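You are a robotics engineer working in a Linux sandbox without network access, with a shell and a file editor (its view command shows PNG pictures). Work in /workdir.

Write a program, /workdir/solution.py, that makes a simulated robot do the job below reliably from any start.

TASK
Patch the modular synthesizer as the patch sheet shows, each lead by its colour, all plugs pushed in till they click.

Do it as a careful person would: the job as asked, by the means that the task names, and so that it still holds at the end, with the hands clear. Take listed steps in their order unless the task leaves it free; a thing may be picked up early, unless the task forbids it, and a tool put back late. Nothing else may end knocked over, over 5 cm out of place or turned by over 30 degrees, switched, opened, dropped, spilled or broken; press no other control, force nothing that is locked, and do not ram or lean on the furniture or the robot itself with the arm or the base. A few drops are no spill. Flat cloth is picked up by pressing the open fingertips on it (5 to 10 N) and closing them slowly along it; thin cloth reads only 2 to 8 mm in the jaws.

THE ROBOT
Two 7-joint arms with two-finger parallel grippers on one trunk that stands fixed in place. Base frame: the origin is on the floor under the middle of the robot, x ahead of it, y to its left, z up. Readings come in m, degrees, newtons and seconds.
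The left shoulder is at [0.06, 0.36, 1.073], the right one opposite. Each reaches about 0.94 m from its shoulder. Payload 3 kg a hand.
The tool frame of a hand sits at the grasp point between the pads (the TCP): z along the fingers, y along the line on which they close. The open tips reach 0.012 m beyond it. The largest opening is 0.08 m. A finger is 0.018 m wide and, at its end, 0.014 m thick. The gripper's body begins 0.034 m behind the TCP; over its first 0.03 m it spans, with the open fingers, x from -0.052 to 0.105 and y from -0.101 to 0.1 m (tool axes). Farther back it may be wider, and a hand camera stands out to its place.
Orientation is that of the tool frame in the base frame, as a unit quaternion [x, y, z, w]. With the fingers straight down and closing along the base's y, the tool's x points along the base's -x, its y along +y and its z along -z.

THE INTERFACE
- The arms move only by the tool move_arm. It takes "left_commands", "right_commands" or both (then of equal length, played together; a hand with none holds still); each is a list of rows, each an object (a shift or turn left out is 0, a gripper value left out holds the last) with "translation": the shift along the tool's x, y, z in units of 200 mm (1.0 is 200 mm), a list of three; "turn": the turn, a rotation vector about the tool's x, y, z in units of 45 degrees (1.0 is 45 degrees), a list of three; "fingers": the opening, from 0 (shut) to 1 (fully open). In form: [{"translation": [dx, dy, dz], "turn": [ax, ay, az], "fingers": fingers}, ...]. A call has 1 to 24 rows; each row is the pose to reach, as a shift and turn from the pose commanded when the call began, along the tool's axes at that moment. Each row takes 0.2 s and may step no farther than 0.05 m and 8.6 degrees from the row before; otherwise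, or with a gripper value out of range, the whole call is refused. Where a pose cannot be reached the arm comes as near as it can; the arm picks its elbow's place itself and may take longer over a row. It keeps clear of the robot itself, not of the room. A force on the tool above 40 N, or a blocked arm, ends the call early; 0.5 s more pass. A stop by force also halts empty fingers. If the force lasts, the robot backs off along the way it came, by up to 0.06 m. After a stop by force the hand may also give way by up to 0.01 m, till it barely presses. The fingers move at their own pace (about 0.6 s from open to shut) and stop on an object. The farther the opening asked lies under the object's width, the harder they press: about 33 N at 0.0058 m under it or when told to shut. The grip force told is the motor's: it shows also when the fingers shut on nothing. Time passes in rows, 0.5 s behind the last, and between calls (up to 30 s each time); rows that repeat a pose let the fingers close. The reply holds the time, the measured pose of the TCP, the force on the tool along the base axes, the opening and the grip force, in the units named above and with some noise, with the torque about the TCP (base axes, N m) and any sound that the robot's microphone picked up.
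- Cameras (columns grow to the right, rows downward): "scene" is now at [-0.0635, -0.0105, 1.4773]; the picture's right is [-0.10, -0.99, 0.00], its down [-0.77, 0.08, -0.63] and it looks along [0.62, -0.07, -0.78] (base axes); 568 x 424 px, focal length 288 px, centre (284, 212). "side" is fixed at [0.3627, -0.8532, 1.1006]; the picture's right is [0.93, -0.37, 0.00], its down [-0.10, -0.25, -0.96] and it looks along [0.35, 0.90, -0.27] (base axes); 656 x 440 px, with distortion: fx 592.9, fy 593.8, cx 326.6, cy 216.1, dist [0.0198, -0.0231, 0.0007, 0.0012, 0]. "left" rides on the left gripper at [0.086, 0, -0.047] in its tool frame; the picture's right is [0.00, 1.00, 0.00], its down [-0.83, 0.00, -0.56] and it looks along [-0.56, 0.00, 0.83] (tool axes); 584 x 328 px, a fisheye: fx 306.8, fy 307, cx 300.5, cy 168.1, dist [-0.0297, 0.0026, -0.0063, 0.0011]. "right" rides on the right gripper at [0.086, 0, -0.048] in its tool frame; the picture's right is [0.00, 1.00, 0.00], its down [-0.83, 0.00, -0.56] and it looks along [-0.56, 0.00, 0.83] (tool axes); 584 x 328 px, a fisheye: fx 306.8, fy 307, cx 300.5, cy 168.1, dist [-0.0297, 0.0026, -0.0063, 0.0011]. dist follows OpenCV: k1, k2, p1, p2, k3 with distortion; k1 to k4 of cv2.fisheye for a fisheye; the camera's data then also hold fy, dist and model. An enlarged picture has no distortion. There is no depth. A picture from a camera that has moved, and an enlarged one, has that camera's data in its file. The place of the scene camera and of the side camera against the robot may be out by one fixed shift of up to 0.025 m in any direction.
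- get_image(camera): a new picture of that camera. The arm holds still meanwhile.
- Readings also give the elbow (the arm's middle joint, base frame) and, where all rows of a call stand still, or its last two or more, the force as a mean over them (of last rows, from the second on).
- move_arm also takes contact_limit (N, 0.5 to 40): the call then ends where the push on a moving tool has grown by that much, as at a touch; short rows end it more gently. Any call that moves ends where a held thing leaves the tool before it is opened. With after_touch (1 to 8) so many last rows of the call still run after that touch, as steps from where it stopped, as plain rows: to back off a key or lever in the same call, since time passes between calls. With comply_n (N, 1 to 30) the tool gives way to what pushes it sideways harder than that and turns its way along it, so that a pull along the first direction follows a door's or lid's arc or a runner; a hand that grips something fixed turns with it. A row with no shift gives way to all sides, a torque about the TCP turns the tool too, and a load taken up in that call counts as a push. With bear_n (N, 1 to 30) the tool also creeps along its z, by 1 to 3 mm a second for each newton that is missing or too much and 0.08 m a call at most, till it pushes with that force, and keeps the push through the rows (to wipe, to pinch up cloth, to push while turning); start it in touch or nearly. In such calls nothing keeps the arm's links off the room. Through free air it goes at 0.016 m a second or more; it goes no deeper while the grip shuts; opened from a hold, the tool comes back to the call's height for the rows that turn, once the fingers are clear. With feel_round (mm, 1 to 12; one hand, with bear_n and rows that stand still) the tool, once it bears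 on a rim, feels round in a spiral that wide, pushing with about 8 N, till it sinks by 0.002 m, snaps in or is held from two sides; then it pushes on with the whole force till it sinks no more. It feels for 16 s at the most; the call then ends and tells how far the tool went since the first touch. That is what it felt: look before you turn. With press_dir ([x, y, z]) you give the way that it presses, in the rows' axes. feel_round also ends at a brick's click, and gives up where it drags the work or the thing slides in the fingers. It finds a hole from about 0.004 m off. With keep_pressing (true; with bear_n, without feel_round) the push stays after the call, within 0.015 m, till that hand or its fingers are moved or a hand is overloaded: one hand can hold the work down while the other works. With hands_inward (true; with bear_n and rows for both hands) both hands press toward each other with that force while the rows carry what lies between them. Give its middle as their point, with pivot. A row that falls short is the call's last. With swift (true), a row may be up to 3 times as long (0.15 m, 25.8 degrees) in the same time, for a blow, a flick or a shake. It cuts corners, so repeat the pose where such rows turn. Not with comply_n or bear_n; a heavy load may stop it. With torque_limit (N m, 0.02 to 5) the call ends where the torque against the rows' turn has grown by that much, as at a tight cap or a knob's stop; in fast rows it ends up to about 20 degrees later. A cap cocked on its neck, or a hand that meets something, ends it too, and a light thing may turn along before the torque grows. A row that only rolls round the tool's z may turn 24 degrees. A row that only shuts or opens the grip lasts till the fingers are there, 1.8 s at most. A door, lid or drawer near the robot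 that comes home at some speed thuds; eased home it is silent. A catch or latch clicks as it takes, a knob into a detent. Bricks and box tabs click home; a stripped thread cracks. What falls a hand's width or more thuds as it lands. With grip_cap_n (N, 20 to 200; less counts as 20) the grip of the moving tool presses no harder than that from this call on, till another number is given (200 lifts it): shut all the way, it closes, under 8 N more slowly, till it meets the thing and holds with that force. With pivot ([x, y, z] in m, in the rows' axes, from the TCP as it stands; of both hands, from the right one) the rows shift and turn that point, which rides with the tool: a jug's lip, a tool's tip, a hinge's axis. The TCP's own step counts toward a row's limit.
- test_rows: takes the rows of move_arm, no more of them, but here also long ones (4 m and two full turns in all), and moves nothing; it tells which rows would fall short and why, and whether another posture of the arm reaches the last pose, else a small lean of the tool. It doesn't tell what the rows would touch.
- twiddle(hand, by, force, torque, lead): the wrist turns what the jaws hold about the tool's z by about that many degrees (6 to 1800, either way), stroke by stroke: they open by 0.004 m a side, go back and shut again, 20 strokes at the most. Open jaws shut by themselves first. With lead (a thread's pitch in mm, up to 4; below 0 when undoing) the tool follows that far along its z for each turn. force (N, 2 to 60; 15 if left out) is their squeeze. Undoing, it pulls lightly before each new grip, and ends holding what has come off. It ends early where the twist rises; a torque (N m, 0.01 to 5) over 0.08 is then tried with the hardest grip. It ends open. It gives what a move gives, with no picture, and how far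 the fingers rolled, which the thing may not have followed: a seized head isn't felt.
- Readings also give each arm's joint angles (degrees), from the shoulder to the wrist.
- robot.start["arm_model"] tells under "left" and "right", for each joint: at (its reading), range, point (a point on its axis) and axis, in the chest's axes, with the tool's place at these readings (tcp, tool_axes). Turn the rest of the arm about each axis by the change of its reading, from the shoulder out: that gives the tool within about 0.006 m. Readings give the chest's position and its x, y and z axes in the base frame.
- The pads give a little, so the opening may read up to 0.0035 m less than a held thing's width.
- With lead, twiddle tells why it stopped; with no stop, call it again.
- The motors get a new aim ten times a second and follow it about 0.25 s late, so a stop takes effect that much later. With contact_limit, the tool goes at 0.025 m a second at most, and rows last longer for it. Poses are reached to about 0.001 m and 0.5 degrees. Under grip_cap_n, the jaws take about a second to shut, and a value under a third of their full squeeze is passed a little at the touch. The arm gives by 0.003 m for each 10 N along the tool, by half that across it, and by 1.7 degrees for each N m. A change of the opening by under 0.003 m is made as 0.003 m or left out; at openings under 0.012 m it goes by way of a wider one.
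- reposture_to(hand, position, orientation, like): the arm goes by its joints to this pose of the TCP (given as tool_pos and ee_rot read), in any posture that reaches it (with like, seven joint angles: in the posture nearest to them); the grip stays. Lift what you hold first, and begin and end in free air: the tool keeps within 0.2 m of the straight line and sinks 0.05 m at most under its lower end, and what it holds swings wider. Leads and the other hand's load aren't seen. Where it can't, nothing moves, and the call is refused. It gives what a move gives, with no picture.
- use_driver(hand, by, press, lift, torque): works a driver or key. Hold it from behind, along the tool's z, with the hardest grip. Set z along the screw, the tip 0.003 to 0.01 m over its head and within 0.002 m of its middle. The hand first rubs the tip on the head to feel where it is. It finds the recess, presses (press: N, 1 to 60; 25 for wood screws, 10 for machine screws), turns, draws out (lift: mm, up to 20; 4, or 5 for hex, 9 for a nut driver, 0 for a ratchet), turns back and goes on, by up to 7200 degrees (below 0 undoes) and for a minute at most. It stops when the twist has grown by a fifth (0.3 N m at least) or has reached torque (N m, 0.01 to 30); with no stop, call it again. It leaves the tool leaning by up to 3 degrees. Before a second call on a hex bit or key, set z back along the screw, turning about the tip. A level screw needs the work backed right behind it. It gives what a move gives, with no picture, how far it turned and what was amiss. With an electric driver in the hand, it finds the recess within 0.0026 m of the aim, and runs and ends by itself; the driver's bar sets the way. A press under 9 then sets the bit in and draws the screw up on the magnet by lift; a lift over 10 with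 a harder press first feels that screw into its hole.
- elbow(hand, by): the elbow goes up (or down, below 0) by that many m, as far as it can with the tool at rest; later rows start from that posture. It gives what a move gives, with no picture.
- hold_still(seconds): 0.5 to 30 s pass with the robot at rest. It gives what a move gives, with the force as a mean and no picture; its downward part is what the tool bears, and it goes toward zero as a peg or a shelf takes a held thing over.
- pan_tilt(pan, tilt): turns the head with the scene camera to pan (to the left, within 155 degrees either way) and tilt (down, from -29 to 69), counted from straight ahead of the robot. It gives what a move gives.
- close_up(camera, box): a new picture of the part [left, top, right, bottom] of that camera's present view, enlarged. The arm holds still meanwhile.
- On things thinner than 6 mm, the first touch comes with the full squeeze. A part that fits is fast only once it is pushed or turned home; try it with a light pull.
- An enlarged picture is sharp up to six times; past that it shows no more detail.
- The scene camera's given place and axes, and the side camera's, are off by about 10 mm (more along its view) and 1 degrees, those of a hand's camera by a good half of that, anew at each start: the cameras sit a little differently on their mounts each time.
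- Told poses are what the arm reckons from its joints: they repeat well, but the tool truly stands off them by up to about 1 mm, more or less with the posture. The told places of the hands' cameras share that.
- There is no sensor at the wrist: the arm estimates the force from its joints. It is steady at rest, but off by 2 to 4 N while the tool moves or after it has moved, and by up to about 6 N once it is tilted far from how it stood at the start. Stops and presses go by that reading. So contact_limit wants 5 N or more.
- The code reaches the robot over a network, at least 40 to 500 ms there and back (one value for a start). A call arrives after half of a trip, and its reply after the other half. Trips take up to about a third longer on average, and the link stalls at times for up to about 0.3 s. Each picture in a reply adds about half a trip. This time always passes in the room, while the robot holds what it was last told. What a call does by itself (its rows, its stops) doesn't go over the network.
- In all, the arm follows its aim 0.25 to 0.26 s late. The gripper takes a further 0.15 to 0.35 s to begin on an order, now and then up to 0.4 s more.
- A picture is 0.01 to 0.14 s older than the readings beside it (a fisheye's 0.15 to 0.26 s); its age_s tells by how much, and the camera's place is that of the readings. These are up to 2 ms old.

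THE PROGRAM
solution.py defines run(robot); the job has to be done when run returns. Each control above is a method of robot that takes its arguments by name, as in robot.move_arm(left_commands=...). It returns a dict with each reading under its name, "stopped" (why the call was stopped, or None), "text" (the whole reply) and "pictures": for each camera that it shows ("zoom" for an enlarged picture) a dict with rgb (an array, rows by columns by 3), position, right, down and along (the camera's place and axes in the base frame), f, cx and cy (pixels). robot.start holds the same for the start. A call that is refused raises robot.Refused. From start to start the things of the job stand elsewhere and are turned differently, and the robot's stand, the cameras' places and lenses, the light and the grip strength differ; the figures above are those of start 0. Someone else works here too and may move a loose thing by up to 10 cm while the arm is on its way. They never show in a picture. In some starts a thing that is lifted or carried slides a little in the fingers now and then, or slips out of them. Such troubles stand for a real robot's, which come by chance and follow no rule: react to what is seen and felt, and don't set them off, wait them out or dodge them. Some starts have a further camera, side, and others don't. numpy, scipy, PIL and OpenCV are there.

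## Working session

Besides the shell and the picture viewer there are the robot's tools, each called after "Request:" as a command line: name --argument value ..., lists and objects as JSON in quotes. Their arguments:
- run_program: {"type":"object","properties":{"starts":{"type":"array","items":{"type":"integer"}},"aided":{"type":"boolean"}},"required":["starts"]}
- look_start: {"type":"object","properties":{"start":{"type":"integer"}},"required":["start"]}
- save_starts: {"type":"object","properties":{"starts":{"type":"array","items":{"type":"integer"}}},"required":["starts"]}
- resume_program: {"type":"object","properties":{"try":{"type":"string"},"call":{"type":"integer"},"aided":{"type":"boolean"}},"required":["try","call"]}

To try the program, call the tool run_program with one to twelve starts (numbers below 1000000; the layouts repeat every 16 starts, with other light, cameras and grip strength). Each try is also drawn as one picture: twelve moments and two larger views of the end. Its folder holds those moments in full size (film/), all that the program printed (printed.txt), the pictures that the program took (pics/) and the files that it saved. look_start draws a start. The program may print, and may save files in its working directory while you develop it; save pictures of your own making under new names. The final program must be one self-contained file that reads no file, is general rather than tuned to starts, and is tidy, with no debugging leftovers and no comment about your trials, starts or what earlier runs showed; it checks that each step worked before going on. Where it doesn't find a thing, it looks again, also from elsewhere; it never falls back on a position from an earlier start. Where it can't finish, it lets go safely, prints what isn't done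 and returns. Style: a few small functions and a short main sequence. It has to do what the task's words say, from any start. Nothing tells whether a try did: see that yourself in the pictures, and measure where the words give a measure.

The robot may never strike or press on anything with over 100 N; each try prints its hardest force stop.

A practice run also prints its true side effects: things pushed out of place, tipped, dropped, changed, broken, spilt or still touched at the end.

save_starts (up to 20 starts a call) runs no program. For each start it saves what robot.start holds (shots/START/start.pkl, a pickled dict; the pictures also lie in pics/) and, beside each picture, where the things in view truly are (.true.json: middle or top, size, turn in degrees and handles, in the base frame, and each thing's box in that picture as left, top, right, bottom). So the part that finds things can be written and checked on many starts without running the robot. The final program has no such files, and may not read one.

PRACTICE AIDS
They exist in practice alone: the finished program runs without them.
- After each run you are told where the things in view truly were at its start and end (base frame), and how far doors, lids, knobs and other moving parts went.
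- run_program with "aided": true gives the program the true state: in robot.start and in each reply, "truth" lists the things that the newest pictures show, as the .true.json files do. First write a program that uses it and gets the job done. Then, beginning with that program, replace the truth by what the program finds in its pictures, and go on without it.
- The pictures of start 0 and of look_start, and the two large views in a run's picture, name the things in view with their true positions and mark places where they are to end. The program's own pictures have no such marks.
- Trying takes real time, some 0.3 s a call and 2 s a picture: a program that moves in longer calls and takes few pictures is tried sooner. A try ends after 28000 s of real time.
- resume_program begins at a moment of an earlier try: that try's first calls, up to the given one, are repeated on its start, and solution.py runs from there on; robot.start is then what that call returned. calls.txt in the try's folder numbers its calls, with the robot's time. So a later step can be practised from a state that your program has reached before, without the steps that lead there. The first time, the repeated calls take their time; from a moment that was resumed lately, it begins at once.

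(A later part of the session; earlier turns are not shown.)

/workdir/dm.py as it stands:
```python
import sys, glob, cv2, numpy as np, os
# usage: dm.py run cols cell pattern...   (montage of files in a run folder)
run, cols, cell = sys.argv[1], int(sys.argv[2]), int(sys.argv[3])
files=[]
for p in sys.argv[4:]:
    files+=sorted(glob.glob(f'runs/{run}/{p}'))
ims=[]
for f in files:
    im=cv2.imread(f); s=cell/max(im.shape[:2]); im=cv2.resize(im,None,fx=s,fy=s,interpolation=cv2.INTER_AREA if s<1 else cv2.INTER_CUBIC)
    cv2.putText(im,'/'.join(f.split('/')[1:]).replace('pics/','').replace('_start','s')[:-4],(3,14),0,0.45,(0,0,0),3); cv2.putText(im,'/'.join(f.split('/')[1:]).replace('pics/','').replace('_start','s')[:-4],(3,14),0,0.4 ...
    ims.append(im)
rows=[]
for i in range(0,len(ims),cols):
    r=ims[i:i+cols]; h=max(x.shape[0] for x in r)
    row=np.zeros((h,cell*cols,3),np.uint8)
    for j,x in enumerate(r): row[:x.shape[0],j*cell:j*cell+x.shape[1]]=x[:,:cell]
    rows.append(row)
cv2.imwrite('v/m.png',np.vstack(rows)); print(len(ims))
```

```bash
cd /workdir && awk '/^===== review all/,/^===== yellow KEYS PITCH 0 1347/' runs/019_start18/log.txt | grep -v '^state' | sed "s/\['hardest press.*N'\]//" | cut -c1-190 | grep -v '^    ok' | head -50;  awk '/^===== yellow KEYS PITCH 0 288/,/^===== red/' runs/019_start18/log.txt | grep -v '^state\|^    ok' | cut -c1-200
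```

```text
===== review all 0 0
inspect 95 LFO TRIANGLE 0 {'VCO PITCH': -2.0, 'VCO RAMP': -1.2, 'LFO TRIANGLE': -1.6}
inspect 96 KEYS PITCH 0 {'KEYS PITCH': None, 'FILTER IN': 5.2, 'KEYS GATE': -0.4, 'FILTER CV': -0.4}
inspect 97 FILTER IN 0 {'FILTER IN': None, 'FILTER OUT': -0.8, 'FILTER CV': -0.4}
inspect 98 ENV OUT 0 {'VCA IN': 4.8, 'ENV OUT': None, 'VCA CV': -0.4, 'ENV GATE': 0.8}
inspect 99 VCA IN 0 {'VCA OUT': 0.0, 'MAIN IN': 5.6, 'VCA IN': None, 'VCA CV': 0.0}
inspect 100 MAIN IN 0 {'MAIN IN': 0.0}
inspect 101 KEYS PITCH 35 {'KEYS PITCH': 6.0, 'VCO RAMP': 0.0, 'FILTER IN': -0.8, 'FILTER OUT': -1.2, 'KEYS GATE': -0.4, 'FILTER CV': -0.4}
inspect 102 ENV OUT 35 {'FILTER OUT': 0.0, 'VCA IN': 5.6, 'ENV OUT': 0.4, 'VCA CV': 0.4, 'ENV GATE': 1.2}
inspect 103 VCA IN 35 {'VCA OUT': None, 'MAIN IN': 0.8, 'VCA IN': None, 'ENV OUT': 5.6, 'VCA CV': 0.4}
inspect 104 KEYS PITCH -35 {'KEYS PITCH': None, 'FILTER IN': None, 'FILTER OUT': 8.8, 'KEYS GATE': -1.2, 'FILTER CV': -0.8}
inspect 105 VCA IN -35 {'VCA OUT': None, 'MAIN IN': 2.4, 'VCA IN': 0.4, 'VCA CV': 10.8}
note high KEYS PITCH 0.006
show 106 held 0.891 [14.1  0.  24.9] 24.8 [20.   0.1 37.6] 0.0116 [0. 0.]
jack KEYS PITCH False 0 [0. 0. 0.]
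show 107 held 0.938 [13.7  0.4 24.7] 23.6 [19.3  0.4 37.5] 0.0116 [0. 0.]
poke 0 0 [-0.2317  2.3377 -0.1688] [-1.4  1.8 10.1]
show 108 held 0.59 [14.3  0.5 24.7] 23.8 [19.9  0.6 37.5] 0.0116 [0. 0.]
poke 0 -1.5 [-0.0339  0.6399 -0.6404] [-3.1  0.6  7.3]
show 109 held 0.641 [14.7  0.2 24.7] 23.9 [20.4  0.3 37.5] 0.0116 [0. 0.]
poke 0 1.5 [-0.0905  3.9072 -2.7677] [-1.4  1.2  4.2]
poke 0 1.5 [-0.1895  4.3057 -2.9746] [-2.4  2.3 10.7]
show 110 held 0.686 [14.3 -0.1 24.4] 24.0 [20.  -0.1 37.2] 0.0116 [0. 0.]
poke 0 -3 [-0.0938 -1.0441 -1.0924] [-2.8  2.6  6.2]
show 111 held 0.611 [14.2  0.1 24.6] 24.0 [19.9  0.2 37.4] 0.0116 [0. 0.]
poke 1.3 -0.7 [ 1.065   2.0445 -0.3967] [-2.9  0.8  7.6]
show 112 held 0.601 [14.3  0.1 24.6] 24.1 [20.   0.1 37.3] 0.0116 [0. 0.]
poke -1.3 -0.7 [-1.352   1.6246 -0.5022] [-4.3  3.1  6.7]
show 113 held 0.768 [14.7  0.1 24.7] 23.9 [20.4  0.  37.5] 0.0116 [0. 0.]
poke 1.3 0.9 [ 1.4346  3.272  -1.0781] [-0.7  1.6  5.1]
show 114 held 0.604 [12.6  0.  22.4] 23.8 [18.2  0.1 35.2] 0.0116 [0. 0.]
poke -1.3 0.9 [-1.352   3.5974 -0.1332] [-1.   4.9  9.9]
show 115 held 0.643 [13.5  0.3 24.1] 23.6 [19.1  0.2 36.9] 0.0116 [0. 0.]
poke 0 3 [ 0.476   5.8704 -1.8504] [0.  0.4 6.8]
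poke 0 3 [ 0.5661  6.0751 -2.0504] [-2.8  1.8 13.3]
jack KEYS PITCH False 0 [0. 0. 0.]
note sweep (0, 1) 0.0
show 116 held 0.795 [14.  -0.2 24.4] 22.3 [19.3 -0.3 37.3] 0.0113 [0. 0.]
scene 117 swept
show 118 held 0.503 [14.1 -0.2 24.8] 22.5 [19.5 -0.2 37.7] 0.0113 [0. 0.]
poke 0 0 [ 0.1546  2.2309 -2.5269] [-2.8  1.3  5.6]
poke 0 0 [ 0.0789  3.0091 -2.7419] [-3.6  2.1 10.1]
show 119 held 0.728 [14.1  0.1 24.1] 22.7 [19.5  0.1 37. ] 0.0116 [0. 0.]
poke 0 -1.5 [ 0.039   0.4094 -2.2968] [1.1 1.8 2.4]
poke 0 -1.5 [-0.0804  0.804  -2.4968] [-3.2  2.8 10.5]
show 120 held 0.684 [13.2  0.5 24. ] 23.0 [18.7  0.6 36.8] 0.0113 [0. 0.]
poke 0 1.5 [-0.3046  4.065  -1.6621] [0.1 1.3 5.5]
poke 0 1.5 [-0.3046  4.065  -1.7621] [-1.9  2.  11.4]
show 121 held 0.661 [13.7  0.3 24.2] 23.1 [19.2  0.4 37.1] 0.0113 [0. 0.]
poke 0 -3 [-0.4854 -0.5982 -2.5347] [-0.2  0.3  7.2]
===== yellow KEYS PITCH 0 288.7
search yellow [(1.12, [-0.024, -0.148, -0.048], 177), (0.73, [-0.025, -0.16, -0.048], 177), (0.68, [-0.021, -0.066, -0.048], -3)]
grasp 3.3 left [0.6555 0.3532 0.7544] [ -3. -15.   0.]
show 22 pick 0.801 [-0.024 -0.149 -0.039] 171.1 [-0.023  0.528  0.849]
show 23 pick 0.833 [-0.024 -0.148 -0.044] 164.5 [-0.502  0.531  0.682]
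grasp 0.9 left [0.6558 0.3516 0.7627] [-15.   0.   0.]
short by 0.0003082559191813772
show 24 held 0.785 [ 9.  -0.2 16.2] 58.8 [21.  -0.2 23.4] 0.0116 [ 1.188 -0.545]
show 25 held 0.797 [10.  -0.2 20.4] 24.5 [15.8 -0.1 33.1] 0.0119 [ 1.251 -1.46 ]
jack KEYS PITCH True 4 [-0.4866 -0.108  -0.4862]
show 26 held 0.852 [10.2 -0.1 20.4] 24.0 [15.9 -0.  33.2] 0.0119 [0. 0.]
poke 0 0 [ 0.0681  2.3722 -1.6316] [-3.1  3.4  4.8]
poke 0 0 [ 0.126   2.5425 -1.7259] [-4.2  4.2  9.6]
show 27 held 0.841 [10.6 -0.1 20.4] 24.4 [16.4 -0.  33.1] 0.0119 [0. 0.]
poke 0 -1.5 [-0.098   0.8644 -3.4839] [2.4 0.9 1.7]
poke 0 -1.5 [ 0.092   1.0739 -5.6839] [-0.7  2.1  6.3]
push True [ -0.0852  -0.3045 -14.9812] [ 0.   1.2 14.3]
show 28 held 0.808 [10.7 -0.2 20.2] 24.5 [16.5 -0.2 32.9] 0.0119 [0. 0.]
gap -0.8 [0.1 1.6 5.7]
===== red VCO RAMP 0 366.5
```

```bash
cd /workdir && python3 dm.py 019_start18 4 400 'd094*' 'd096*' 'd101*' 'd104*' 'd106*' 'd107*' 'd117*' 'd127*'; ls runs/019_start18 | sed -n 90,110p | tr '\n' ' '
```

```text
8
d089_pick.jpg d090_held2.jpg d091_held2.jpg d092_held.jpg d093_held.jpg d094_snap.jpg d095_inspect.jpg d096_inspect.jpg d097_inspect.jpg d098_inspect.jpg d099_inspect.jpg d100_inspect.jpg d101_inspect.jpg d102_inspect.jpg d103_inspect.jpg d104_inspect.jpg d105_inspect.jpg d106_held.jpg d107_held.jpg d108_held.jpg d109_held.jpg 
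```

View /workdir/v/m.png

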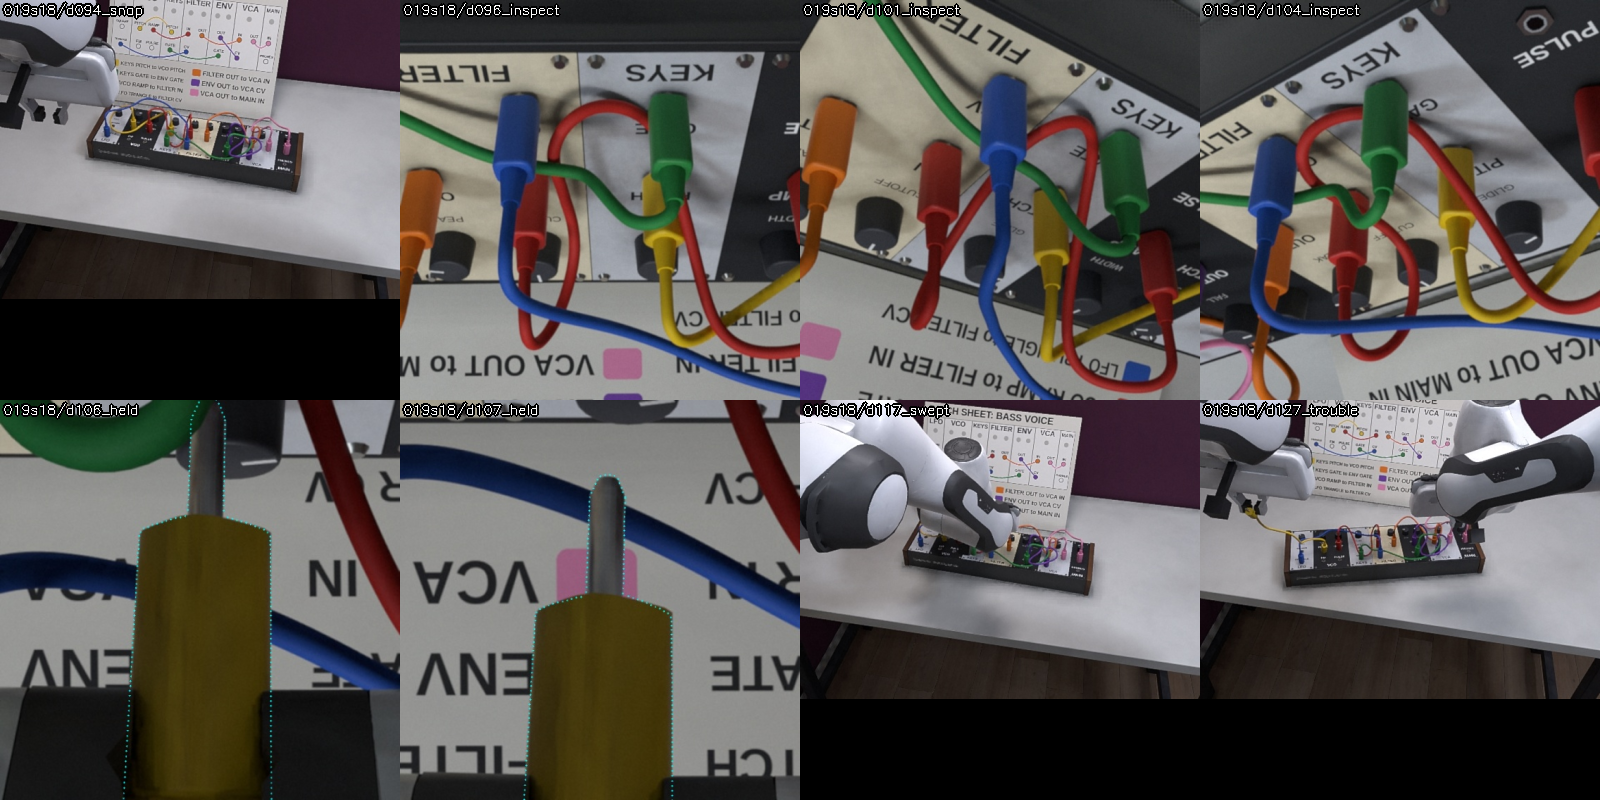

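```bash
cd /workdir && awk '/^===== review all/,/TROUBLE/' runs/019_start18/log.txt | grep -v '^state' | sed "s/\['hardest press.*N'\]//" | cut -c1-220 | tail -32; cat p/a_vis.py
```

```text
    ok  left t=1925.0 at [0.6571, 0.0087, 0.9222] F [-0.1, 1.4, 0.3] w 0.0 q [-115, -35, 144, 104, 6, 34, 49] el [0.2, 0.16, 1.29]  [18.0, 20.0, 0.0]
inspect 187 ENV OUT 0 {'VCA IN': 4.4, 'ENV OUT': None, 'VCA CV': -0.8, 'ENV GATE': 0.8}
    ok  left t=1926.4 at [0.6567, 0.0089, 1.0001] F [-0.1, -0.1, -0.5] w 0.0 q [-112, -29, 140, 102, 3, 43, 50] el [0.19, 0.19, 1.32]  [18.0, 20.0, 0.0]
    ok  left t=1928.7 at [0.4798, 0.2998, 1.0599] F [-0.3, 2.1, 0.3] w 0.0 q [-122, 30, 134, 141, -24, 63, 28] el [0.05, 0.48, 1.38]  [0.0, 0.0, 0.0]
    ok  right t=1931.2 at [0.6616, -0.0395, 0.982] F [0.5, -1.3, -0.3] w 0.0 q [14, 21, 15, 111, -17, 30, 23] el [0.24, -0.29, 1.34]  [18.0, 20.0, 0.0]
    ok  right t=1932.7 at [0.6713, -0.0368, 0.9215] F [0.0, 0.7, -0.5] w 0.0 q [16, 28, 12, 110, -21, 24, 26] el [0.27, -0.28, 1.31]  [18.0, 20.0, 0.0]
inspect 188 VCA IN 0 {'VCA OUT': -0.4, 'MAIN IN': 0.0, 'VCA IN': None, 'VCA CV': -0.4}
    ok  right t=1934.2 at [0.6713, -0.0373, 0.9998] F [0.2, -0.2, -1.2] w 0.0 q [14, 21, 15, 108, -16, 33, 22] el [0.24, -0.29, 1.34]  [18.0, 20.0, 0.0]
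    ok  right t=1936.5 at [0.4793, -0.2996, 1.0597] F [0.0, -0.8, -1.1] w 0.0 q [1, -21, 7, 142, 3, 58, 6] el [0.02, -0.35, 1.4]  [0.0, 0.0, 0.0]
    ok  left t=1938.3 at [0.6077, 0.127, 0.9818] F [-1.8, 4.0, 1.5] w 0.0 q [-110, -12, 134, 126, -10, 31, 52] el [0.16, 0.26, 1.37]  [18.0, 20.0, 0.0]
    ok  left t=1940.4 at [0.6491, 0.0856, 0.9218] F [-1.6, 1.5, 0.8] w 0.0 q [-113, -34, 138, 107, 3, 44, 81] el [0.2, 0.17, 1.3]  [53.0, 20.0, 0.0]
inspect 189 KEYS PITCH 35 {'KEYS PITCH': None, 'VCO RAMP': -0.4, 'FILTER IN': -0.8, 'FILTER OUT': -1.2, 'KEYS GATE': -0.4, 'FILTER CV': -0.4}
    ok  left t=1942.7 at [0.6877, -0.0345, 0.9219] F [-0.8, -1.1, -0.3] w 0.0 q [-116, -51, 140, 77, 11, 60, 84] el [0.23, 0.13, 1.22]  [53.0, 20.0, 0.0]
inspect 190 ENV OUT 35 {'FILTER OUT': -0.4, 'VCA IN': 3.2, 'ENV OUT': 0.4, 'VCA CV': 0.4, 'ENV GATE': 10.0}
    ok  left t=1944.1 at [0.6876, -0.0345, 1.0002] F [-0.9, 1.4, -2.0] w 0.0 q [-116, -46, 138, 73, 10, 67, 82] el [0.23, 0.14, 1.25]  [53.0, 20.0, 0.0]
    ok  left t=1946.7 at [0.4801, 0.3001, 1.06] F [-0.3, 1.6, -0.9] w 0.0 q [-118, 32, 131, 141, -27, 64, 30] el [0.06, 0.5, 1.37]  [0.0, 0.0, 0.0]
    ok  right t=1949.2 at [0.6618, -0.0395, 0.9822] F [0.6, -0.4, -1.1] w 0.0 q [14, 21, 16, 111, -17, 30, 23] el [0.24, -0.29, 1.34]  [18.0, 20.0, 0.0]
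    ok  right t=1951.5 at [0.7023, -0.0801, 0.9221] F [-0.5, -0.6, 0.4] w 0.0 q [-6, 33, 30, 106, -10, 28, -26] el [0.3, -0.34, 1.3]  [53.0, 20.0, 0.0]
inspect 191 VCA IN 35 {'VCA OUT': -0.4, 'MAIN IN': -0.4, 'VCA IN': None, 'ENV OUT': -0.4, 'VCA CV': 0.0}
    ok  right t=1953.0 at [0.7023, -0.0803, 1.0001] F [0.8, -0.1, -0.9] w 0.0 q [-10, 27, 35, 104, -8, 36, -27] el [0.27, -0.35, 1.32]  [53.0, 20.0, 0.0]
    ok  right t=1955.3 at [0.4805, -0.3001, 1.0591] F [1.5, 0.2, -0.2] w 0.0 q [-18, -23, 25, 142, 11, 59, -1] el [0.02, -0.31, 1.39]  [0.0, 0.0, 0.0]
    ok  left t=1957.2 at [0.6079, 0.1275, 0.9815] F [-1.1, 2.7, 1.5] w 0.0 q [-107, -13, 131, 126, -7, 31, 50] el [0.16, 0.26, 1.37]  [18.0, 20.0, 0.0]
    ok  left t=1959.2 at [0.6174, 0.1833, 0.9221] F [-0.7, 0.2, 1.3] w 0.0 q [-130, -15, 150, 133, 23, 15, -17] el [0.19, 0.27, 1.36]  [-17.0, 20.0, 0.0]
inspect 192 KEYS PITCH -35 {'KEYS PITCH': None, 'FILTER IN': 11.2, 'FILTER OUT': None, 'KEYS GATE': -1.2, 'FILTER CV': -1.2}
    ok  left t=1960.6 at [0.6178, 0.1839, 0.9997] F [0.7, 0.7, 0.2] w 0.0 q [-120, -6, 138, 132, 8, 24, -5] el [0.15, 0.31, 1.38]  [-17.0, 20.0, 0.0]
    ok  left t=1962.1 at [0.48, 0.2996, 1.0596] F [-0.1, 0.6, 1.3] w 0.0 q [-129, 27, 140, 142, -20, 61, 24] el [0.04, 0.46, 1.38]  [0.0, 0.0, 0.0]
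    ok  right t=1964.5 at [0.6606, -0.0396, 0.9814] F [-1.2, -0.5, 0.0] w 0.0 q [-3, 24, 34, 110, -30, 33, 31] el [0.26, -0.33, 1.33]  [18.0, 20.0, 0.0]
    ok  right t=1966.6 at [0.6712, 0.0171, 0.9221] F [0.4, -1.5, 0.5] w 0.0 q [18, 35, 19, 95, -39, 44, 77] el [0.29, -0.26, 1.29]  [-17.0, 20.0, 0.0]
inspect 193 VCA IN -35 {'VCA OUT': 6.4, 'MAIN IN': 0.4, 'VCA IN': 0.8, 'VCA CV': None}
    ok  right t=1968.0 at [0.6712, 0.0163, 0.9998] F [-0.4, -1.0, -0.7] w 0.0 q [17, 29, 21, 94, -34, 51, 72] el [0.26, -0.27, 1.31]  [-17.0, 20.0, 0.0]
    ok  right t=1970.4 at [0.4797, -0.2999, 1.0604] F [0.0, -1.3, -0.9] w 0.0 q [-7, -22, 15, 142, 6, 58, 3] el [0.02, -0.33, 1.4]  [0.0, 0.0, 0.0]
scene 194 snap


def white_balance(view):
    """Gains that make the bench, the largest bright and nearly colourless thing, grey."""
    _, saturation, value = cv2.split(cv2.cvtColor(view.rgb, cv2.COLOR_RGB2HSV))
    bench = np.median(view.rgb[(saturation < 0.2) & (value > 0.3)], 0)
    return bench.mean() / bench


def tint(rgb, colour):
    """For each pixel, from 0 to 1, how surely it has a lead's colour."""
    hue, saturation, value = cv2.split(cv2.cvtColor(rgb, cv2.COLOR_RGB2HSV))
    middle, tolerance, full, darkest = COLOURS[colour]
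    off = np.abs((hue - middle + 180) % 360 - 180)
    margins = [(tolerance - off) / 4, (saturation / full - 0.5) / 0.3, (value - darkest) / 0.06]
    return np.clip(np.min(margins, 0) + 0.5, 0, 1).astype(np.float32)


def spot_jacks(view, panel, reach, names=JACKS):
    """Pixels of the empty jacks that show within `reach` of where they should be."""
    step, half = 0.00015, 0.003
    radius = np.hypot(*np.meshgrid(*[np.arange(-half, half + step / 2, step)] * 2))
    template = np.interp(radius, [0.0019, 0.0026, 0.0028, 0.0034], [0, 1, 1, 0.45])
    found = {}
    for name in names:
        if view.sees(panel(JACKS[name]), 20):
            low = JACKS[name][:2] - reach - half
            score, place = best_match(grey(view.flatten(panel, low, low + 2 * (reach + half), step)), template)
            if score > 0.7:
                found[name] = view.project(panel([*(low + half + place * step), 0]))
    return found


def jack_errors(view, panel, spotted):
    """How far, in mm across the line of sight, the spotted jacks are from their places."""
    places = panel(np.reshape([JACKS[name] for name in spotted], (-1, 3)))
    scale = 1000 * view.pose.local(places)[:, 2:] / view.data['f']
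    return (view.project(places) - np.reshape(list(spotted.values()), (-1, 2))) * scale


def calibrate(pictures, panel, names=JACKS, leeway=1):
    """Each camera's mount and the panel's pose, from enlarged pictures of the jacks.

    With little leeway the mounts and the panel's height stay as they are.
    """
    spread = leeway * np.r_[np.repeat([0.05, 0.1] * 2, 3), np.inf, np.inf, 0.1, np.inf]

    def unpack(x):
        return x[:12].reshape(2, 6), panel.nudged(x[12:15], [0, 0, x[15]])

    def errors(x):
        mounts, pose = unpack(x)
        return np.concatenate([jack_errors(view.mounted(mounts[hand]), pose, spotted).ravel()
                               for hand, view, spotted in seen] + [x / spread])

    x = np.zeros(16)
    for reach, slack in ((0.016, 3), (0.005, 1), (0.002, 0.3)):
        mounts, pose = unpack(x)
        seen = [(hand, view, spot_jacks(view.mounted(mounts[hand]), pose, reach, names)) for hand, view in pictures]
        fit = least_squares(errors, x, x_scale=0.01, loss='cauchy', f_scale=slack)
        x = fit.x
    return (*unpack(x), [len(spotted) for _, _, spotted in seen], fit.fun)


def read_sheet(view, panel):
    """The sheet's pose and, for each colour, the two jacks that its diagram marks (or None)."""
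    step, low, high = 0.0015, np.array([-0.15, 0.1]), np.array([0.5, 0.27])
    corner = np.min(list(DIAGRAM.values()), 0) - 0.012
    template = np.zeros(np.int32((np.max(list(DIAGRAM.values()), 0) + 0.012 - corner) / step)[::-1], np.float32)
    for place in DIAGRAM.values():
        cv2.circle(template, np.rint((place - corner) / step).astype(int).tolist(), 4, 1, -1)
    tints = {colour: tint(view.rgb, colour) for colour in COLOURS}
    coloured, found = np.max(list(tints.values()), 0), []
    for distance in np.arange(0.06, 0.2, 0.012):
        for turn in np.radians(np.arange(-16, 17, 2)):
            plane = panel.nudged([0.19, distance, CASE[0, 2]], [0, 0, turn]).nudged([-0.19, 0, 0], [np.pi / 3, 0, 0])
            dots = cv2.morphologyEx(view.flatten(plane, low, high, step, coloured), cv2.MORPH_OPEN, np.ones((3, 3)))
            score, place = best_match(dots, template - template.mean(), cv2.TM_CCORR)
            found.append((score, plane.nudged([*(low + place * step - corner), 0])))
    sheet = max(found, key=lambda item: item[0])[1]
    patch = {}
    for name, place in DIAGRAM.items():
        share = {colour: view.flatten(sheet, place - 0.003, place + 0.003, 0.001, tints[colour]).mean()
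                 for colour in COLOURS}
        if max(share.values()) > 0.4:
            patch.setdefault(max(share, key=share.get), []).append(name)
    complete = len(patch) == len(COLOURS) and all(len(ends) == 2 for ends in patch.values())
    return sheet, patch if complete else None


def standing_height(view, jack, colour):
    """How far above its seat the plug in a jack shows, or None if no plug of the colour shows there."""
    toward, step = unit((view.pose.origin - jack) * [1, 1, 0]), 0.0004
    face = Pose(jack + PLUG_RADIUS * toward, np.c_[np.cross(UP, toward), UP, toward])
    coloured = view.flatten(face, [-0.003, -0.002], [0.003, 0.04], step, tint(view.rgb, colour)).mean(1) > 0.6
    for row in range(35):
        if coloured[row:row + 8].all() and coloured[row:row + 55].mean() > 0.6:
            return row * step - 0.002
    return None
```

```bash
cd /workdir && awk '/^===== review all/,/TROUBLE/' runs/019_start18/log.txt | grep -v '^state' | sed "s/\['hardest press.*N'\]//" | cut -c1-200 | awk '/TROUBLE/{print;exit} {print}' | tail -34; grep -n "side effect\|Side effect\|pushed\|turned" runs/019_start18/*.txt | head -5 | cut -c1-300
```

```text
    ok  left t=1337.1 at [0.7904, 0.1918, 0.8327] F [-3.1, 1.7, 5.5] w 0.0113 q [20, 46, -7, 96, -1, 14, 14] el [0.33, 0.28, 1.24]  [-3.0, 24.0, 0.0]
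poke -1.3 0.9 [-1.3274  3.0837 -2.3402] [-3.1  1.7  5.5]
    ok  left t=1338.2 at [0.7908, 0.1917, 0.8326] F [-5.4, 2.5, 11.0] w 0.0113 q [20, 46, -7, 96, -1, 14, 14] el [0.33, 0.27, 1.24]  [-3.0, 24.0, 0.0]
poke -1.3 0.9 [-1.2471  3.4881 -2.4402] [-5.4  2.5 11. ]
    ok  left t=1339.2 at [0.791, 0.1915, 0.8469] F [0.4, 2.6, 1.5] w 0.0113 q [20, 44, -7, 97, -1, 16, 14] el [0.33, 0.28, 1.24]  [-3.0, 24.0, 0.0]
show 126 held 0.715 [13.2  0.4 24. ] 24.7 [19.   0.4 36.8] 0.0113 [0. 0.]
    ok  left t=1340.9 at [0.792, 0.1907, 0.8382] F [-0.1, 1.9, 1.3] w 0.0113 q [19, 45, -7, 96, -1, 14, 14] el [0.33, 0.28, 1.24]  [-3.0, 25.0, 0.0]
    ok  left t=1342.1 at [0.7923, 0.1896, 0.8327] F [-1.9, 0.4, 5.1] w 0.0113 q [20, 46, -7, 96, -1, 14, 14] el [0.33, 0.27, 1.23]  [-3.0, 25.0, 0.0]
poke 0 3 [ 0.8097  5.0334 -2.0812] [-1.9  0.4  5.1]
    ok  left t=1343.2 at [0.7924, 0.1895, 0.8325] F [-4.6, 1.7, 10.3] w 0.0113 q [20, 46, -7, 96, -1, 14, 14] el [0.33, 0.27, 1.23]  [-3.0, 25.0, 0.0]
poke 0 3 [ 0.9047  5.1382 -2.2812] [-4.6  1.7 10.3]
    ok  left t=1344.2 at [0.7919, 0.1897, 0.8466] F [-0.4, 2.2, -0.2] w 0.0113 q [20, 44, -7, 97, -1, 15, 14] el [0.33, 0.28, 1.24]  [-3.0, 25.0, 0.0]
    ok  left t=1346.7 at [0.792, 0.1897, 0.8769] F [-1.5, 2.2, 0.8] w 0.0113 q [20, 41, -7, 98, -1, 18, 14] el [0.32, 0.28, 1.26]  [-3.0, 25.0, 0.0]
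===== yellow KEYS PITCH 0 1347.9
    ok  left t=1349.9 at [0.6295, 0.2829, 1.0131] F [0.1, 1.4, 2.0] w 0.0113 q [14, 7, -6, 120, 1, 50, 4] el [0.18, 0.34, 1.38]  [-3.0, 3.0, 0.0]
search yellow []
    ok  left t=1352.3 at [0.6928, 0.3267, 1.0138] F [-0.2, 2.3, 0.5] w 0.0113 q [10, 16, -8, 107, 3, 54, -2] el [0.23, 0.34, 1.35]  [-3.0, 3.0, 0.0]
search yellow []
    ok  left t=1355.0 at [0.481, 0.2999, 1.0568] F [9.5, 0.5, -8.0] w 0.0099 q [15, -20, -6, 142, -3, 58, 10] el [0.03, 0.38, 1.4]  [0.0, 0.0, 0.0]
    ok  right t=1357.6 at [0.6595, -0.3329, 1.0142] F [1.2, -0.4, -2.2] w 0.0 q [-3, 10, 6, 114, -2, 52, 7] el [0.2, -0.36, 1.37]  [-3.0, 3.0, 0.0]
search yellow []
    ok  right t=1360.1 at [0.4799, -0.2997, 1.0595] F [-1.0, -1.4, -1.9] w 0.0 q [0, -21, 8, 142, 3, 58, 6] el [0.02, -0.35, 1.4]  [0.0, 0.0, 0.0]
    ok  left t=1362.5 at [0.5754, 0.0063, 1.0127] F [2.1, 10.1, -6.2] w 0.0104 q [27, 15, 8, 108, -5, 55, 36] el [0.2, 0.27, 1.36]  [-3.0, 3.0, 0.0]
    ok  left t=1365.4 at [0.5493, 0.1965, 1.0641] F [-0.6, 2.3, 1.3] w 0.0101 q [18, -9, 1, 133, -4, 47, 22] el [0.09, 0.35, 1.4]  [0.0, 10.0, 0.0]
    ok  right t=1368.3 at [0.5492, -0.1998, 1.0611] F [-0.4, -0.5, -2.1] w 0.0 q [3, -10, 16, 134, 0, 46, 19] el [0.08, -0.34, 1.4]  [0.0, 10.0, 0.0]
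    ok  right t=1370.7 at [0.4799, -0.3004, 1.0608] F [-0.5, -1.6, -2.8] w 0.0 q [0, -21, 8, 142, 3, 58, 6] el [0.02, -0.35, 1.4]  [0.0, 0.0, 0.0]
    ok  left t=1372.6 at [0.5939, 0.2204, 0.9349] F [-0.1, 3.1, 0.3] w 0.0101 q [16, 9, 0, 132, -10, 31, 40] el [0.18, 0.33, 1.37]  [16.0, 10.0, 0.0]
    ok  left t=1373.9 at [0.5943, 0.2198, 0.9991] F [-0.4, 1.5, 0.4] w 0.0101 q [16, 2, 0, 130, -8, 40, 38] el [0.15, 0.34, 1.39]  [16.0, 10.0, 0.0]
    ok  left t=1375.4 at [0.4806, 0.2998, 1.0598] F [1.8, 1.8, 0.6] w 0.0101 q [16, -21, -7, 142, -3, 58, 11] el [0.03, 0.38, 1.4]  [0.0, 0.0, 0.0]
    ok  right t=1379.0 at [0.6674, -0.0292, 0.9347] F [-0.1, -1.2, -0.3] w 0.0 q [15, 30, 16, 102, -15, 41, 22] el [0.27, -0.28, 1.31]  [16.0, 10.0, 0.0]
note tracked 0.0021 [4, 1] 0.21
search yellow [(1.0, [0.312, 0.161, -0.048], -74), (0.93, [0.46, 0.211, -0.048], -74), (0.93, [0.194, 0.14, -0.048], 116), (0.8, [0.182, 0.134, -0.048], 126)]
note there is no way to take the plug
TROUBLE no loose yellow plug can be taken
```

```bash
cd /workdir && awk '/^===== yellow VCO PITCH 1 1736/,/^===== yellow KEYS PITCH 0 1831/' runs/019_start18/log.txt | grep -v '^state' | sed "s/\['hardest press.*N'\]//" | cut -c1-220 | tail -32; cat ft.py; ls runs/*/k*inspect.pkl | wc -l
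```

```text
    ok  left t=1800.2 at [0.6733, 0.2575, 0.8324] F [0.4, 2.1, -0.6] w 0.0104 q [-24, 36, 28, 119, -73, 11, 59] el [0.3, 0.43, 1.29]  [-7.0, 25.0, 0.0]
    ok  left t=1801.5 at [0.6735, 0.2567, 0.8252] F [0.5, 2.8, 2.6] w 0.0104 q [-23, 36, 27, 118, -75, 11, 60] el [0.3, 0.42, 1.28]  [-7.0, 25.0, 0.0]
poke 0 0 [ 0.2331  1.7464 -4.0466] [0.5 2.8 2.6]
    ok  left t=1802.6 at [0.6735, 0.2567, 0.8214] F [-0.9, 0.6, 3.5] w 0.0104 q [-23, 37, 26, 118, -76, 11, 61] el [0.3, 0.42, 1.28]  [-7.0, 25.0, 0.0]
poke 0 0 [ 0.2331  1.7464 -7.8466] [-0.9  0.6  3.5]
    ok  left t=1804.4 at [0.673, 0.2567, 0.8166] F [0.9, 1.9, 18.5] w 0.0104 q [-22, 37, 25, 118, -78, 10, 64] el [0.31, 0.42, 1.28]  [-7.0, 25.0, 0.0]
push False [ -0.1522  -0.4763 -12.6473] [ 0.9  1.9 18.5]
    ok  left t=1805.5 at [0.6732, 0.2567, 0.8169] F [-0.5, 0.3, 4.6] w 0.0104 q [-22, 37, 25, 118, -76, 10, 62] el [0.31, 0.42, 1.28]  [-7.0, 25.0, 0.0]
show 168 held 0.852 [ 9.8 -0.2 20. ] 25.2 [15.8 -0.2 32.7] 0.0104 [0. 0.]
gap 1.4 [-0.5  0.3  4.6]
    ok  left t=1807.3 at [0.6728, 0.2569, 0.8164] F [0.1, 1.9, 0.9] w 0.0165 q [-22, 37, 25, 118, -77, 10, 62] el [0.31, 0.42, 1.28]  [-7.0, 25.0, 0.0]
    ok  left t=1808.2 at [0.6729, 0.2569, 0.8165] F [0.0, 1.9, 0.9] w 0.0165 q [-22, 37, 25, 118, -77, 10, 62] el [0.31, 0.42, 1.28]  [-7.0, 25.0, 0.0]
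    ok  left t=1809.4 at [0.6727, 0.2568, 0.8168] F [-0.6, 1.1, 1.1] w 0.0104 q [-22, 37, 25, 118, -77, 10, 62] el [0.31, 0.42, 1.28]  [-7.0, 25.0, 0.0]
    ok  left t=1811.3 at [0.6725, 0.2566, 0.8158] F [0.7, 2.7, 21.8] w 0.0104 q [-21, 37, 24, 118, -79, 9, 64] el [0.31, 0.42, 1.28]  [-7.0, 25.0, 0.0]
push False [  0.1296  -0.2514 -13.4473] [ 0.7  2.7 21.8]
    ok  left t=1812.3 at [0.6726, 0.2569, 0.8167] F [-1.7, 4.0, 6.6] w 0.0104 q [-22, 37, 25, 118, -77, 10, 62] el [0.31, 0.42, 1.28]  [-7.0, 25.0, 0.0]
show 169 held 0.819 [ 9.6 -0.2 19.8] 25.1 [15.6 -0.2 32.5] 0.0104 [0. 0.]
gap 1.5 [-1.7  4.   6.6]
    ok  left t=1814.1 at [0.6716, 0.2568, 0.8157] F [-1.4, 1.2, 1.5] w 0.0165 q [-22, 37, 25, 118, -77, 10, 63] el [0.31, 0.42, 1.28]  [-7.0, 25.0, 0.0]
    ok  left t=1815.0 at [0.6721, 0.2568, 0.8166] F [-0.7, 2.7, 1.2] w 0.0165 q [-22, 37, 25, 118, -77, 10, 62] el [0.31, 0.42, 1.28]  [-7.0, 25.0, 0.0]
    ok  left t=1816.2 at [0.672, 0.2568, 0.8169] F [-0.1, 3.3, 1.9] w 0.0104 q [-22, 37, 25, 118, -77, 10, 63] el [0.31, 0.42, 1.28]  [-7.0, 25.0, 0.0]
    ok  left t=1818.3 at [0.6715, 0.2571, 0.8147] F [1.0, 3.0, 23.1] w 0.0107 q [-20, 37, 23, 118, -80, 8, 66] el [0.31, 0.42, 1.28] ['heard: snap'] [-7.0, 25.0, 0.0]
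push True [ -0.4379  -0.385  -14.5473] [ 1.   3.  23.1]
    ok  left t=1819.4 at [0.6718, 0.2567, 0.8157] F [2.1, 2.0, 2.3] w 0.0104 q [-21, 37, 24, 118, -78, 9, 64] el [0.31, 0.42, 1.28]  [-7.0, 25.0, 0.0]
show 170 held 0.82 [ 8.8  0.1 19. ] 25.1 [14.7  0.1 31.7] 0.0104 [0. 0.]
gap 1.6 [2.1 2.  2.3]
    ok  left t=1821.1 at [0.6708, 0.2567, 0.8139] F [-1.3, 0.6, 2.1] w 0.0165 q [-21, 37, 24, 118, -77, 10, 62] el [0.31, 0.42, 1.28]  [-7.0, 25.0, 0.0]
    ok  left t=1822.0 at [0.6716, 0.2571, 0.817] F [-0.3, 1.5, 0.7] w 0.0162 q [-22, 37, 25, 118, -76, 10, 62] el [0.31, 0.42, 1.28]  [-7.0, 25.0, 0.0]
    ok  left t=1823.3 at [0.6715, 0.2567, 0.8173] F [-0.2, 1.3, 0.4] w 0.0104 q [-22, 37, 25, 118, -76, 10, 62] el [0.31, 0.42, 1.28]  [-7.0, 25.0, 0.0]
    ok  left t=1824.8 at [0.6715, 0.2567, 0.8174] F [-0.1, 1.9, 0.0] w 0.0183 q [-22, 37, 25, 118, -76, 10, 62] el [0.31, 0.42, 1.28]  [-7.0, 25.0, 0.0]
    ok  left t=1830.2 at [0.6336, 0.2451, 0.9271] F [-0.8, 1.1, 1.5] w 0.0183 q [-38, 19, 44, 132, -52, 14, 44] el [0.22, 0.41, 1.35]  [-7.0, 25.0, 0.0]
===== yellow KEYS PITCH 0 1831.4
import glob,pickle,sys,time,os
os.chdir('/workdir')
src=''.join(open(f'p/{n}.py').read() for n in ('a_base','a_vis','a_wplug','b_arm','c_job'))
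exec(src)
d=open('p/dbg.py').read(); exec(d[d.index('def overlay'):d.index('def dump')])
np.set_printoptions(precision=2,suppress=True,linewidth=200)
def load(f):
    vs,rest=pickle.load(open(f,'rb'))
    return [View(np.float32(a/255),Pose(*p),d) for a,p,d in vs],[Pose(*r) if isinstance(r,tuple) else r for r in rest]
def sheet(ims,cols,name='v/m.png',w=1600):
    cell=w//cols; rows=[]
    ims=[cv2.resize(i,(cell,int(cell*i.shape[0]/i.shape[1])),interpolation=cv2.INTER_AREA) for i in ims]
    while len(ims)%cols: ims.append(ims[0]*0)
    cv2.imwrite(name,np.uint8(np.clip(np.vstack([np.hstack(ims[i:i+cols]) for i in range(0,len(ims),cols)]),0,1)*255)[...,::-1])
398
```

```bash
cd /workdir && awk '/^===== purple VCA CV 0 1097/,/TROUBLE/' runs/019_start24/log.txt | grep -v '^state' | sed "s/\['hardest press.*N'\]//" | cut -c1-330 | tail -8;  awk '/^===== green ENV GATE 0 1671/,/TROUBLE/' runs/019_start24/log.txt | grep -v '^state' | sed "s/\['hardest press.*N'\]//" | cut -c1-250 | tail -9; grep -h '^show.*held' runs/019_*/log.txt | awk '{two=($0 ~ /\[0\. 0\.\]$/)?1:2; q=int($4*10); h[two" "q]++} END{for(k in h) print k, h[k]}' | sort -k1,1n -k2,2n | tr '\n' ';'; ls -la --time-style=full-iso runs/018*/log.txt runs/019_start24/log.txt runs/019_start23/log.txt runs/019_start23/d001* | cut -c30-
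```

```text
grasp 9.8 right [0.6339 0.1589 0.7555] [-115.  -29.    0.]
    ok  right t=1117.9 at [0.6347, 0.1588, 0.7693] F [0.9, 1.4, -1.6] w 0.0199 q [50, 58, -9, 82, 55, 19, 114] el [0.27, -0.13, 1.17]  [-115.0, -29.0, 0.0]
    ok  right t=1119.4 at [0.634, 0.1591, 0.7555] F [0.8, 2.7, 0.3] w 0.0199 q [50, 60, -8, 81, 55, 19, 113] el [0.27, -0.13, 1.16]  [-115.0, -29.0, 0.0]
short by 4.546727313758936e-05
    ok  right t=1120.6 at [0.6341, 0.159, 0.7555] F [1.0, 2.1, 0.1] w 0.0101 q [50, 60, -8, 81, 55, 18, 113] el [0.27, -0.13, 1.16]  [-115.0, -29.0, 0.0]
spot -0.06
    BAD right t=1124.4 at [0.6293, 0.1582, 1.0537] F [0.9, 1.3, -4.0] w 0.0101 q [92, 64, -83, 85, 89, 71, 119] el [0.13, -0.07, 1.2] ['right hand out of reach, approached as far as the arm can: row 12 (row 12: joint 7 at its end (1 is at the shoulder); short by 0.019 m and 0.0 degrees)'] [-115.0, -29.0, 0.0]
TROUBLE the plug did not get there
spot -0.07500000000000001
    ok  right t=1696.8 at [0.6281, -0.194, 1.073] F [0.9, 1.9, -1.5] w 0.0101 q [6, 4, 8, 115, 14, 54, 112] el [0.16, -0.34, 1.38]  [-107.0, -14.0, 0.0]
    ok  right t=1699.2 at [0.6076, 0.0094, 1.0799] F [-0.5, 0.5, -1.7] w 0.0101 q [13, 13, 17, 106, 30, 50, 102] el [0.2, -0.3, 1.36]  [-90.0, -30.0, 0.0]
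    ok  left t=1705.5 at [0.5083, 0.1455, 1.1083] F [3.8, -1.6, 3.3] w 0.0221 q [-10, -4, 11, 140, 91, 90, -137] el [0.12, 0.36, 1.39]  [-90.0, 90.0, 0.0]
show 123 held 0.382 [ 9.9  1.  11.2] 75.6 [23.5  0.8 14.7] 0.0098 [-1.183 -0.162]
    ok  left t=1708.4 at [0.6074, 0.0853, 1.0733] F [4.6, -0.5, 3.6] w 0.0221 q [-5, 16, 14, 120, 93, 82, -137] el [0.23, 0.35, 1.35]  [-90.0, 90.0, 0.0]
    ok  left t=1709.6 at [0.6095, 0.0384, 1.0776] F [2.8, -0.6, 2.7] w 0.0221 q [-2, 17, 16, 118, 97, 77, -136] el [0.23, 0.34, 1.35]  [-90.0, 90.0, 0.0]
    ok  left t=1710.8 at [0.6083, 0.038, 1.0777] F [1.5, -0.5, 3.4] w 0.0098 q [-2, 17, 16, 118, 96, 77, -136] el [0.23, 0.34, 1.35]  [-90.0, 90.0, 0.0]
TROUBLE the other hand missed the pin
1 0 1;1 1 2;1 2 2;1 3 2;1 4 1;1 5 8;1 6 14;1 7 21;1 8 53;1 9 243;2 2 1;2 3 3;2 5 3;2 6 13;2 7 128;2 8 106;2 9 3;18 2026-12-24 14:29:02.171860013 +0000 runs/018_start2/log.txt
34 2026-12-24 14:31:10.974984789 +0000 runs/019_start23/d001_pick.jpg
85 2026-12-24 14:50:28.267802255 +0000 runs/019_start23/log.txt
20 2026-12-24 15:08:09.311955489 +0000 runs/019_start24/log.txt
```

```bash
cd /workdir && grep '^show.*held 0\.[0-5]' runs/019_*/log.txt runs/015_*/log.txt | grep -v '\[0\. 0\.\]$' | cut -c1-150;  python3 dm.py 019_start24 2 780 'd12[1-4]*'
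```

```text
runs/019_start24/log.txt:show 43 held 0.258 [11.3  1.2 19.6] 22.3 [16.6  1.3 32.6] 0.0104 [-0.164  0.016]
runs/019_start24/log.txt:show 123 held 0.382 [ 9.9  1.  11.2] 75.6 [23.5  0.8 14.7] 0.0098 [-1.183 -0.162]
runs/019_start26/log.txt:show 31 held 0.325 [ 8.5  1.3 20.4] 31.4 [15.8  1.5 32.4] 0.0104 [-0.458  0.251]
runs/019_start26/log.txt:show 82 held 0.541 [ 7.7  1.3 20.5] 25.5 [13.7  1.5 33.1] 0.0104 [-0.603  0.56 ]
runs/019_start26/log.txt:show 90 held 0.317 [ 7.8  1.6 19.6] 31.0 [15.   1.8 31.6] 0.0104 [-0.538  0.4  ]
runs/019_start26/log.txt:show 97 held 0.557 [ 7.7  1.4 20.4] 26.9 [14.   1.6 32.9] 0.0104 [-1.903  1.626]
runs/019_start27/log.txt:show 3 held 0.589 [11.  -0.5 12.4] 76.5 [24.6 -0.6 15.6] 0.0099 [0.527 0.335]
runs/015_start6/log.txt:show 10 held 0.575 [11.6  0.3 10.8] 69.9 [24.7  0.3 15.6] 0.0115 [-0.778 -0.199]
4
```

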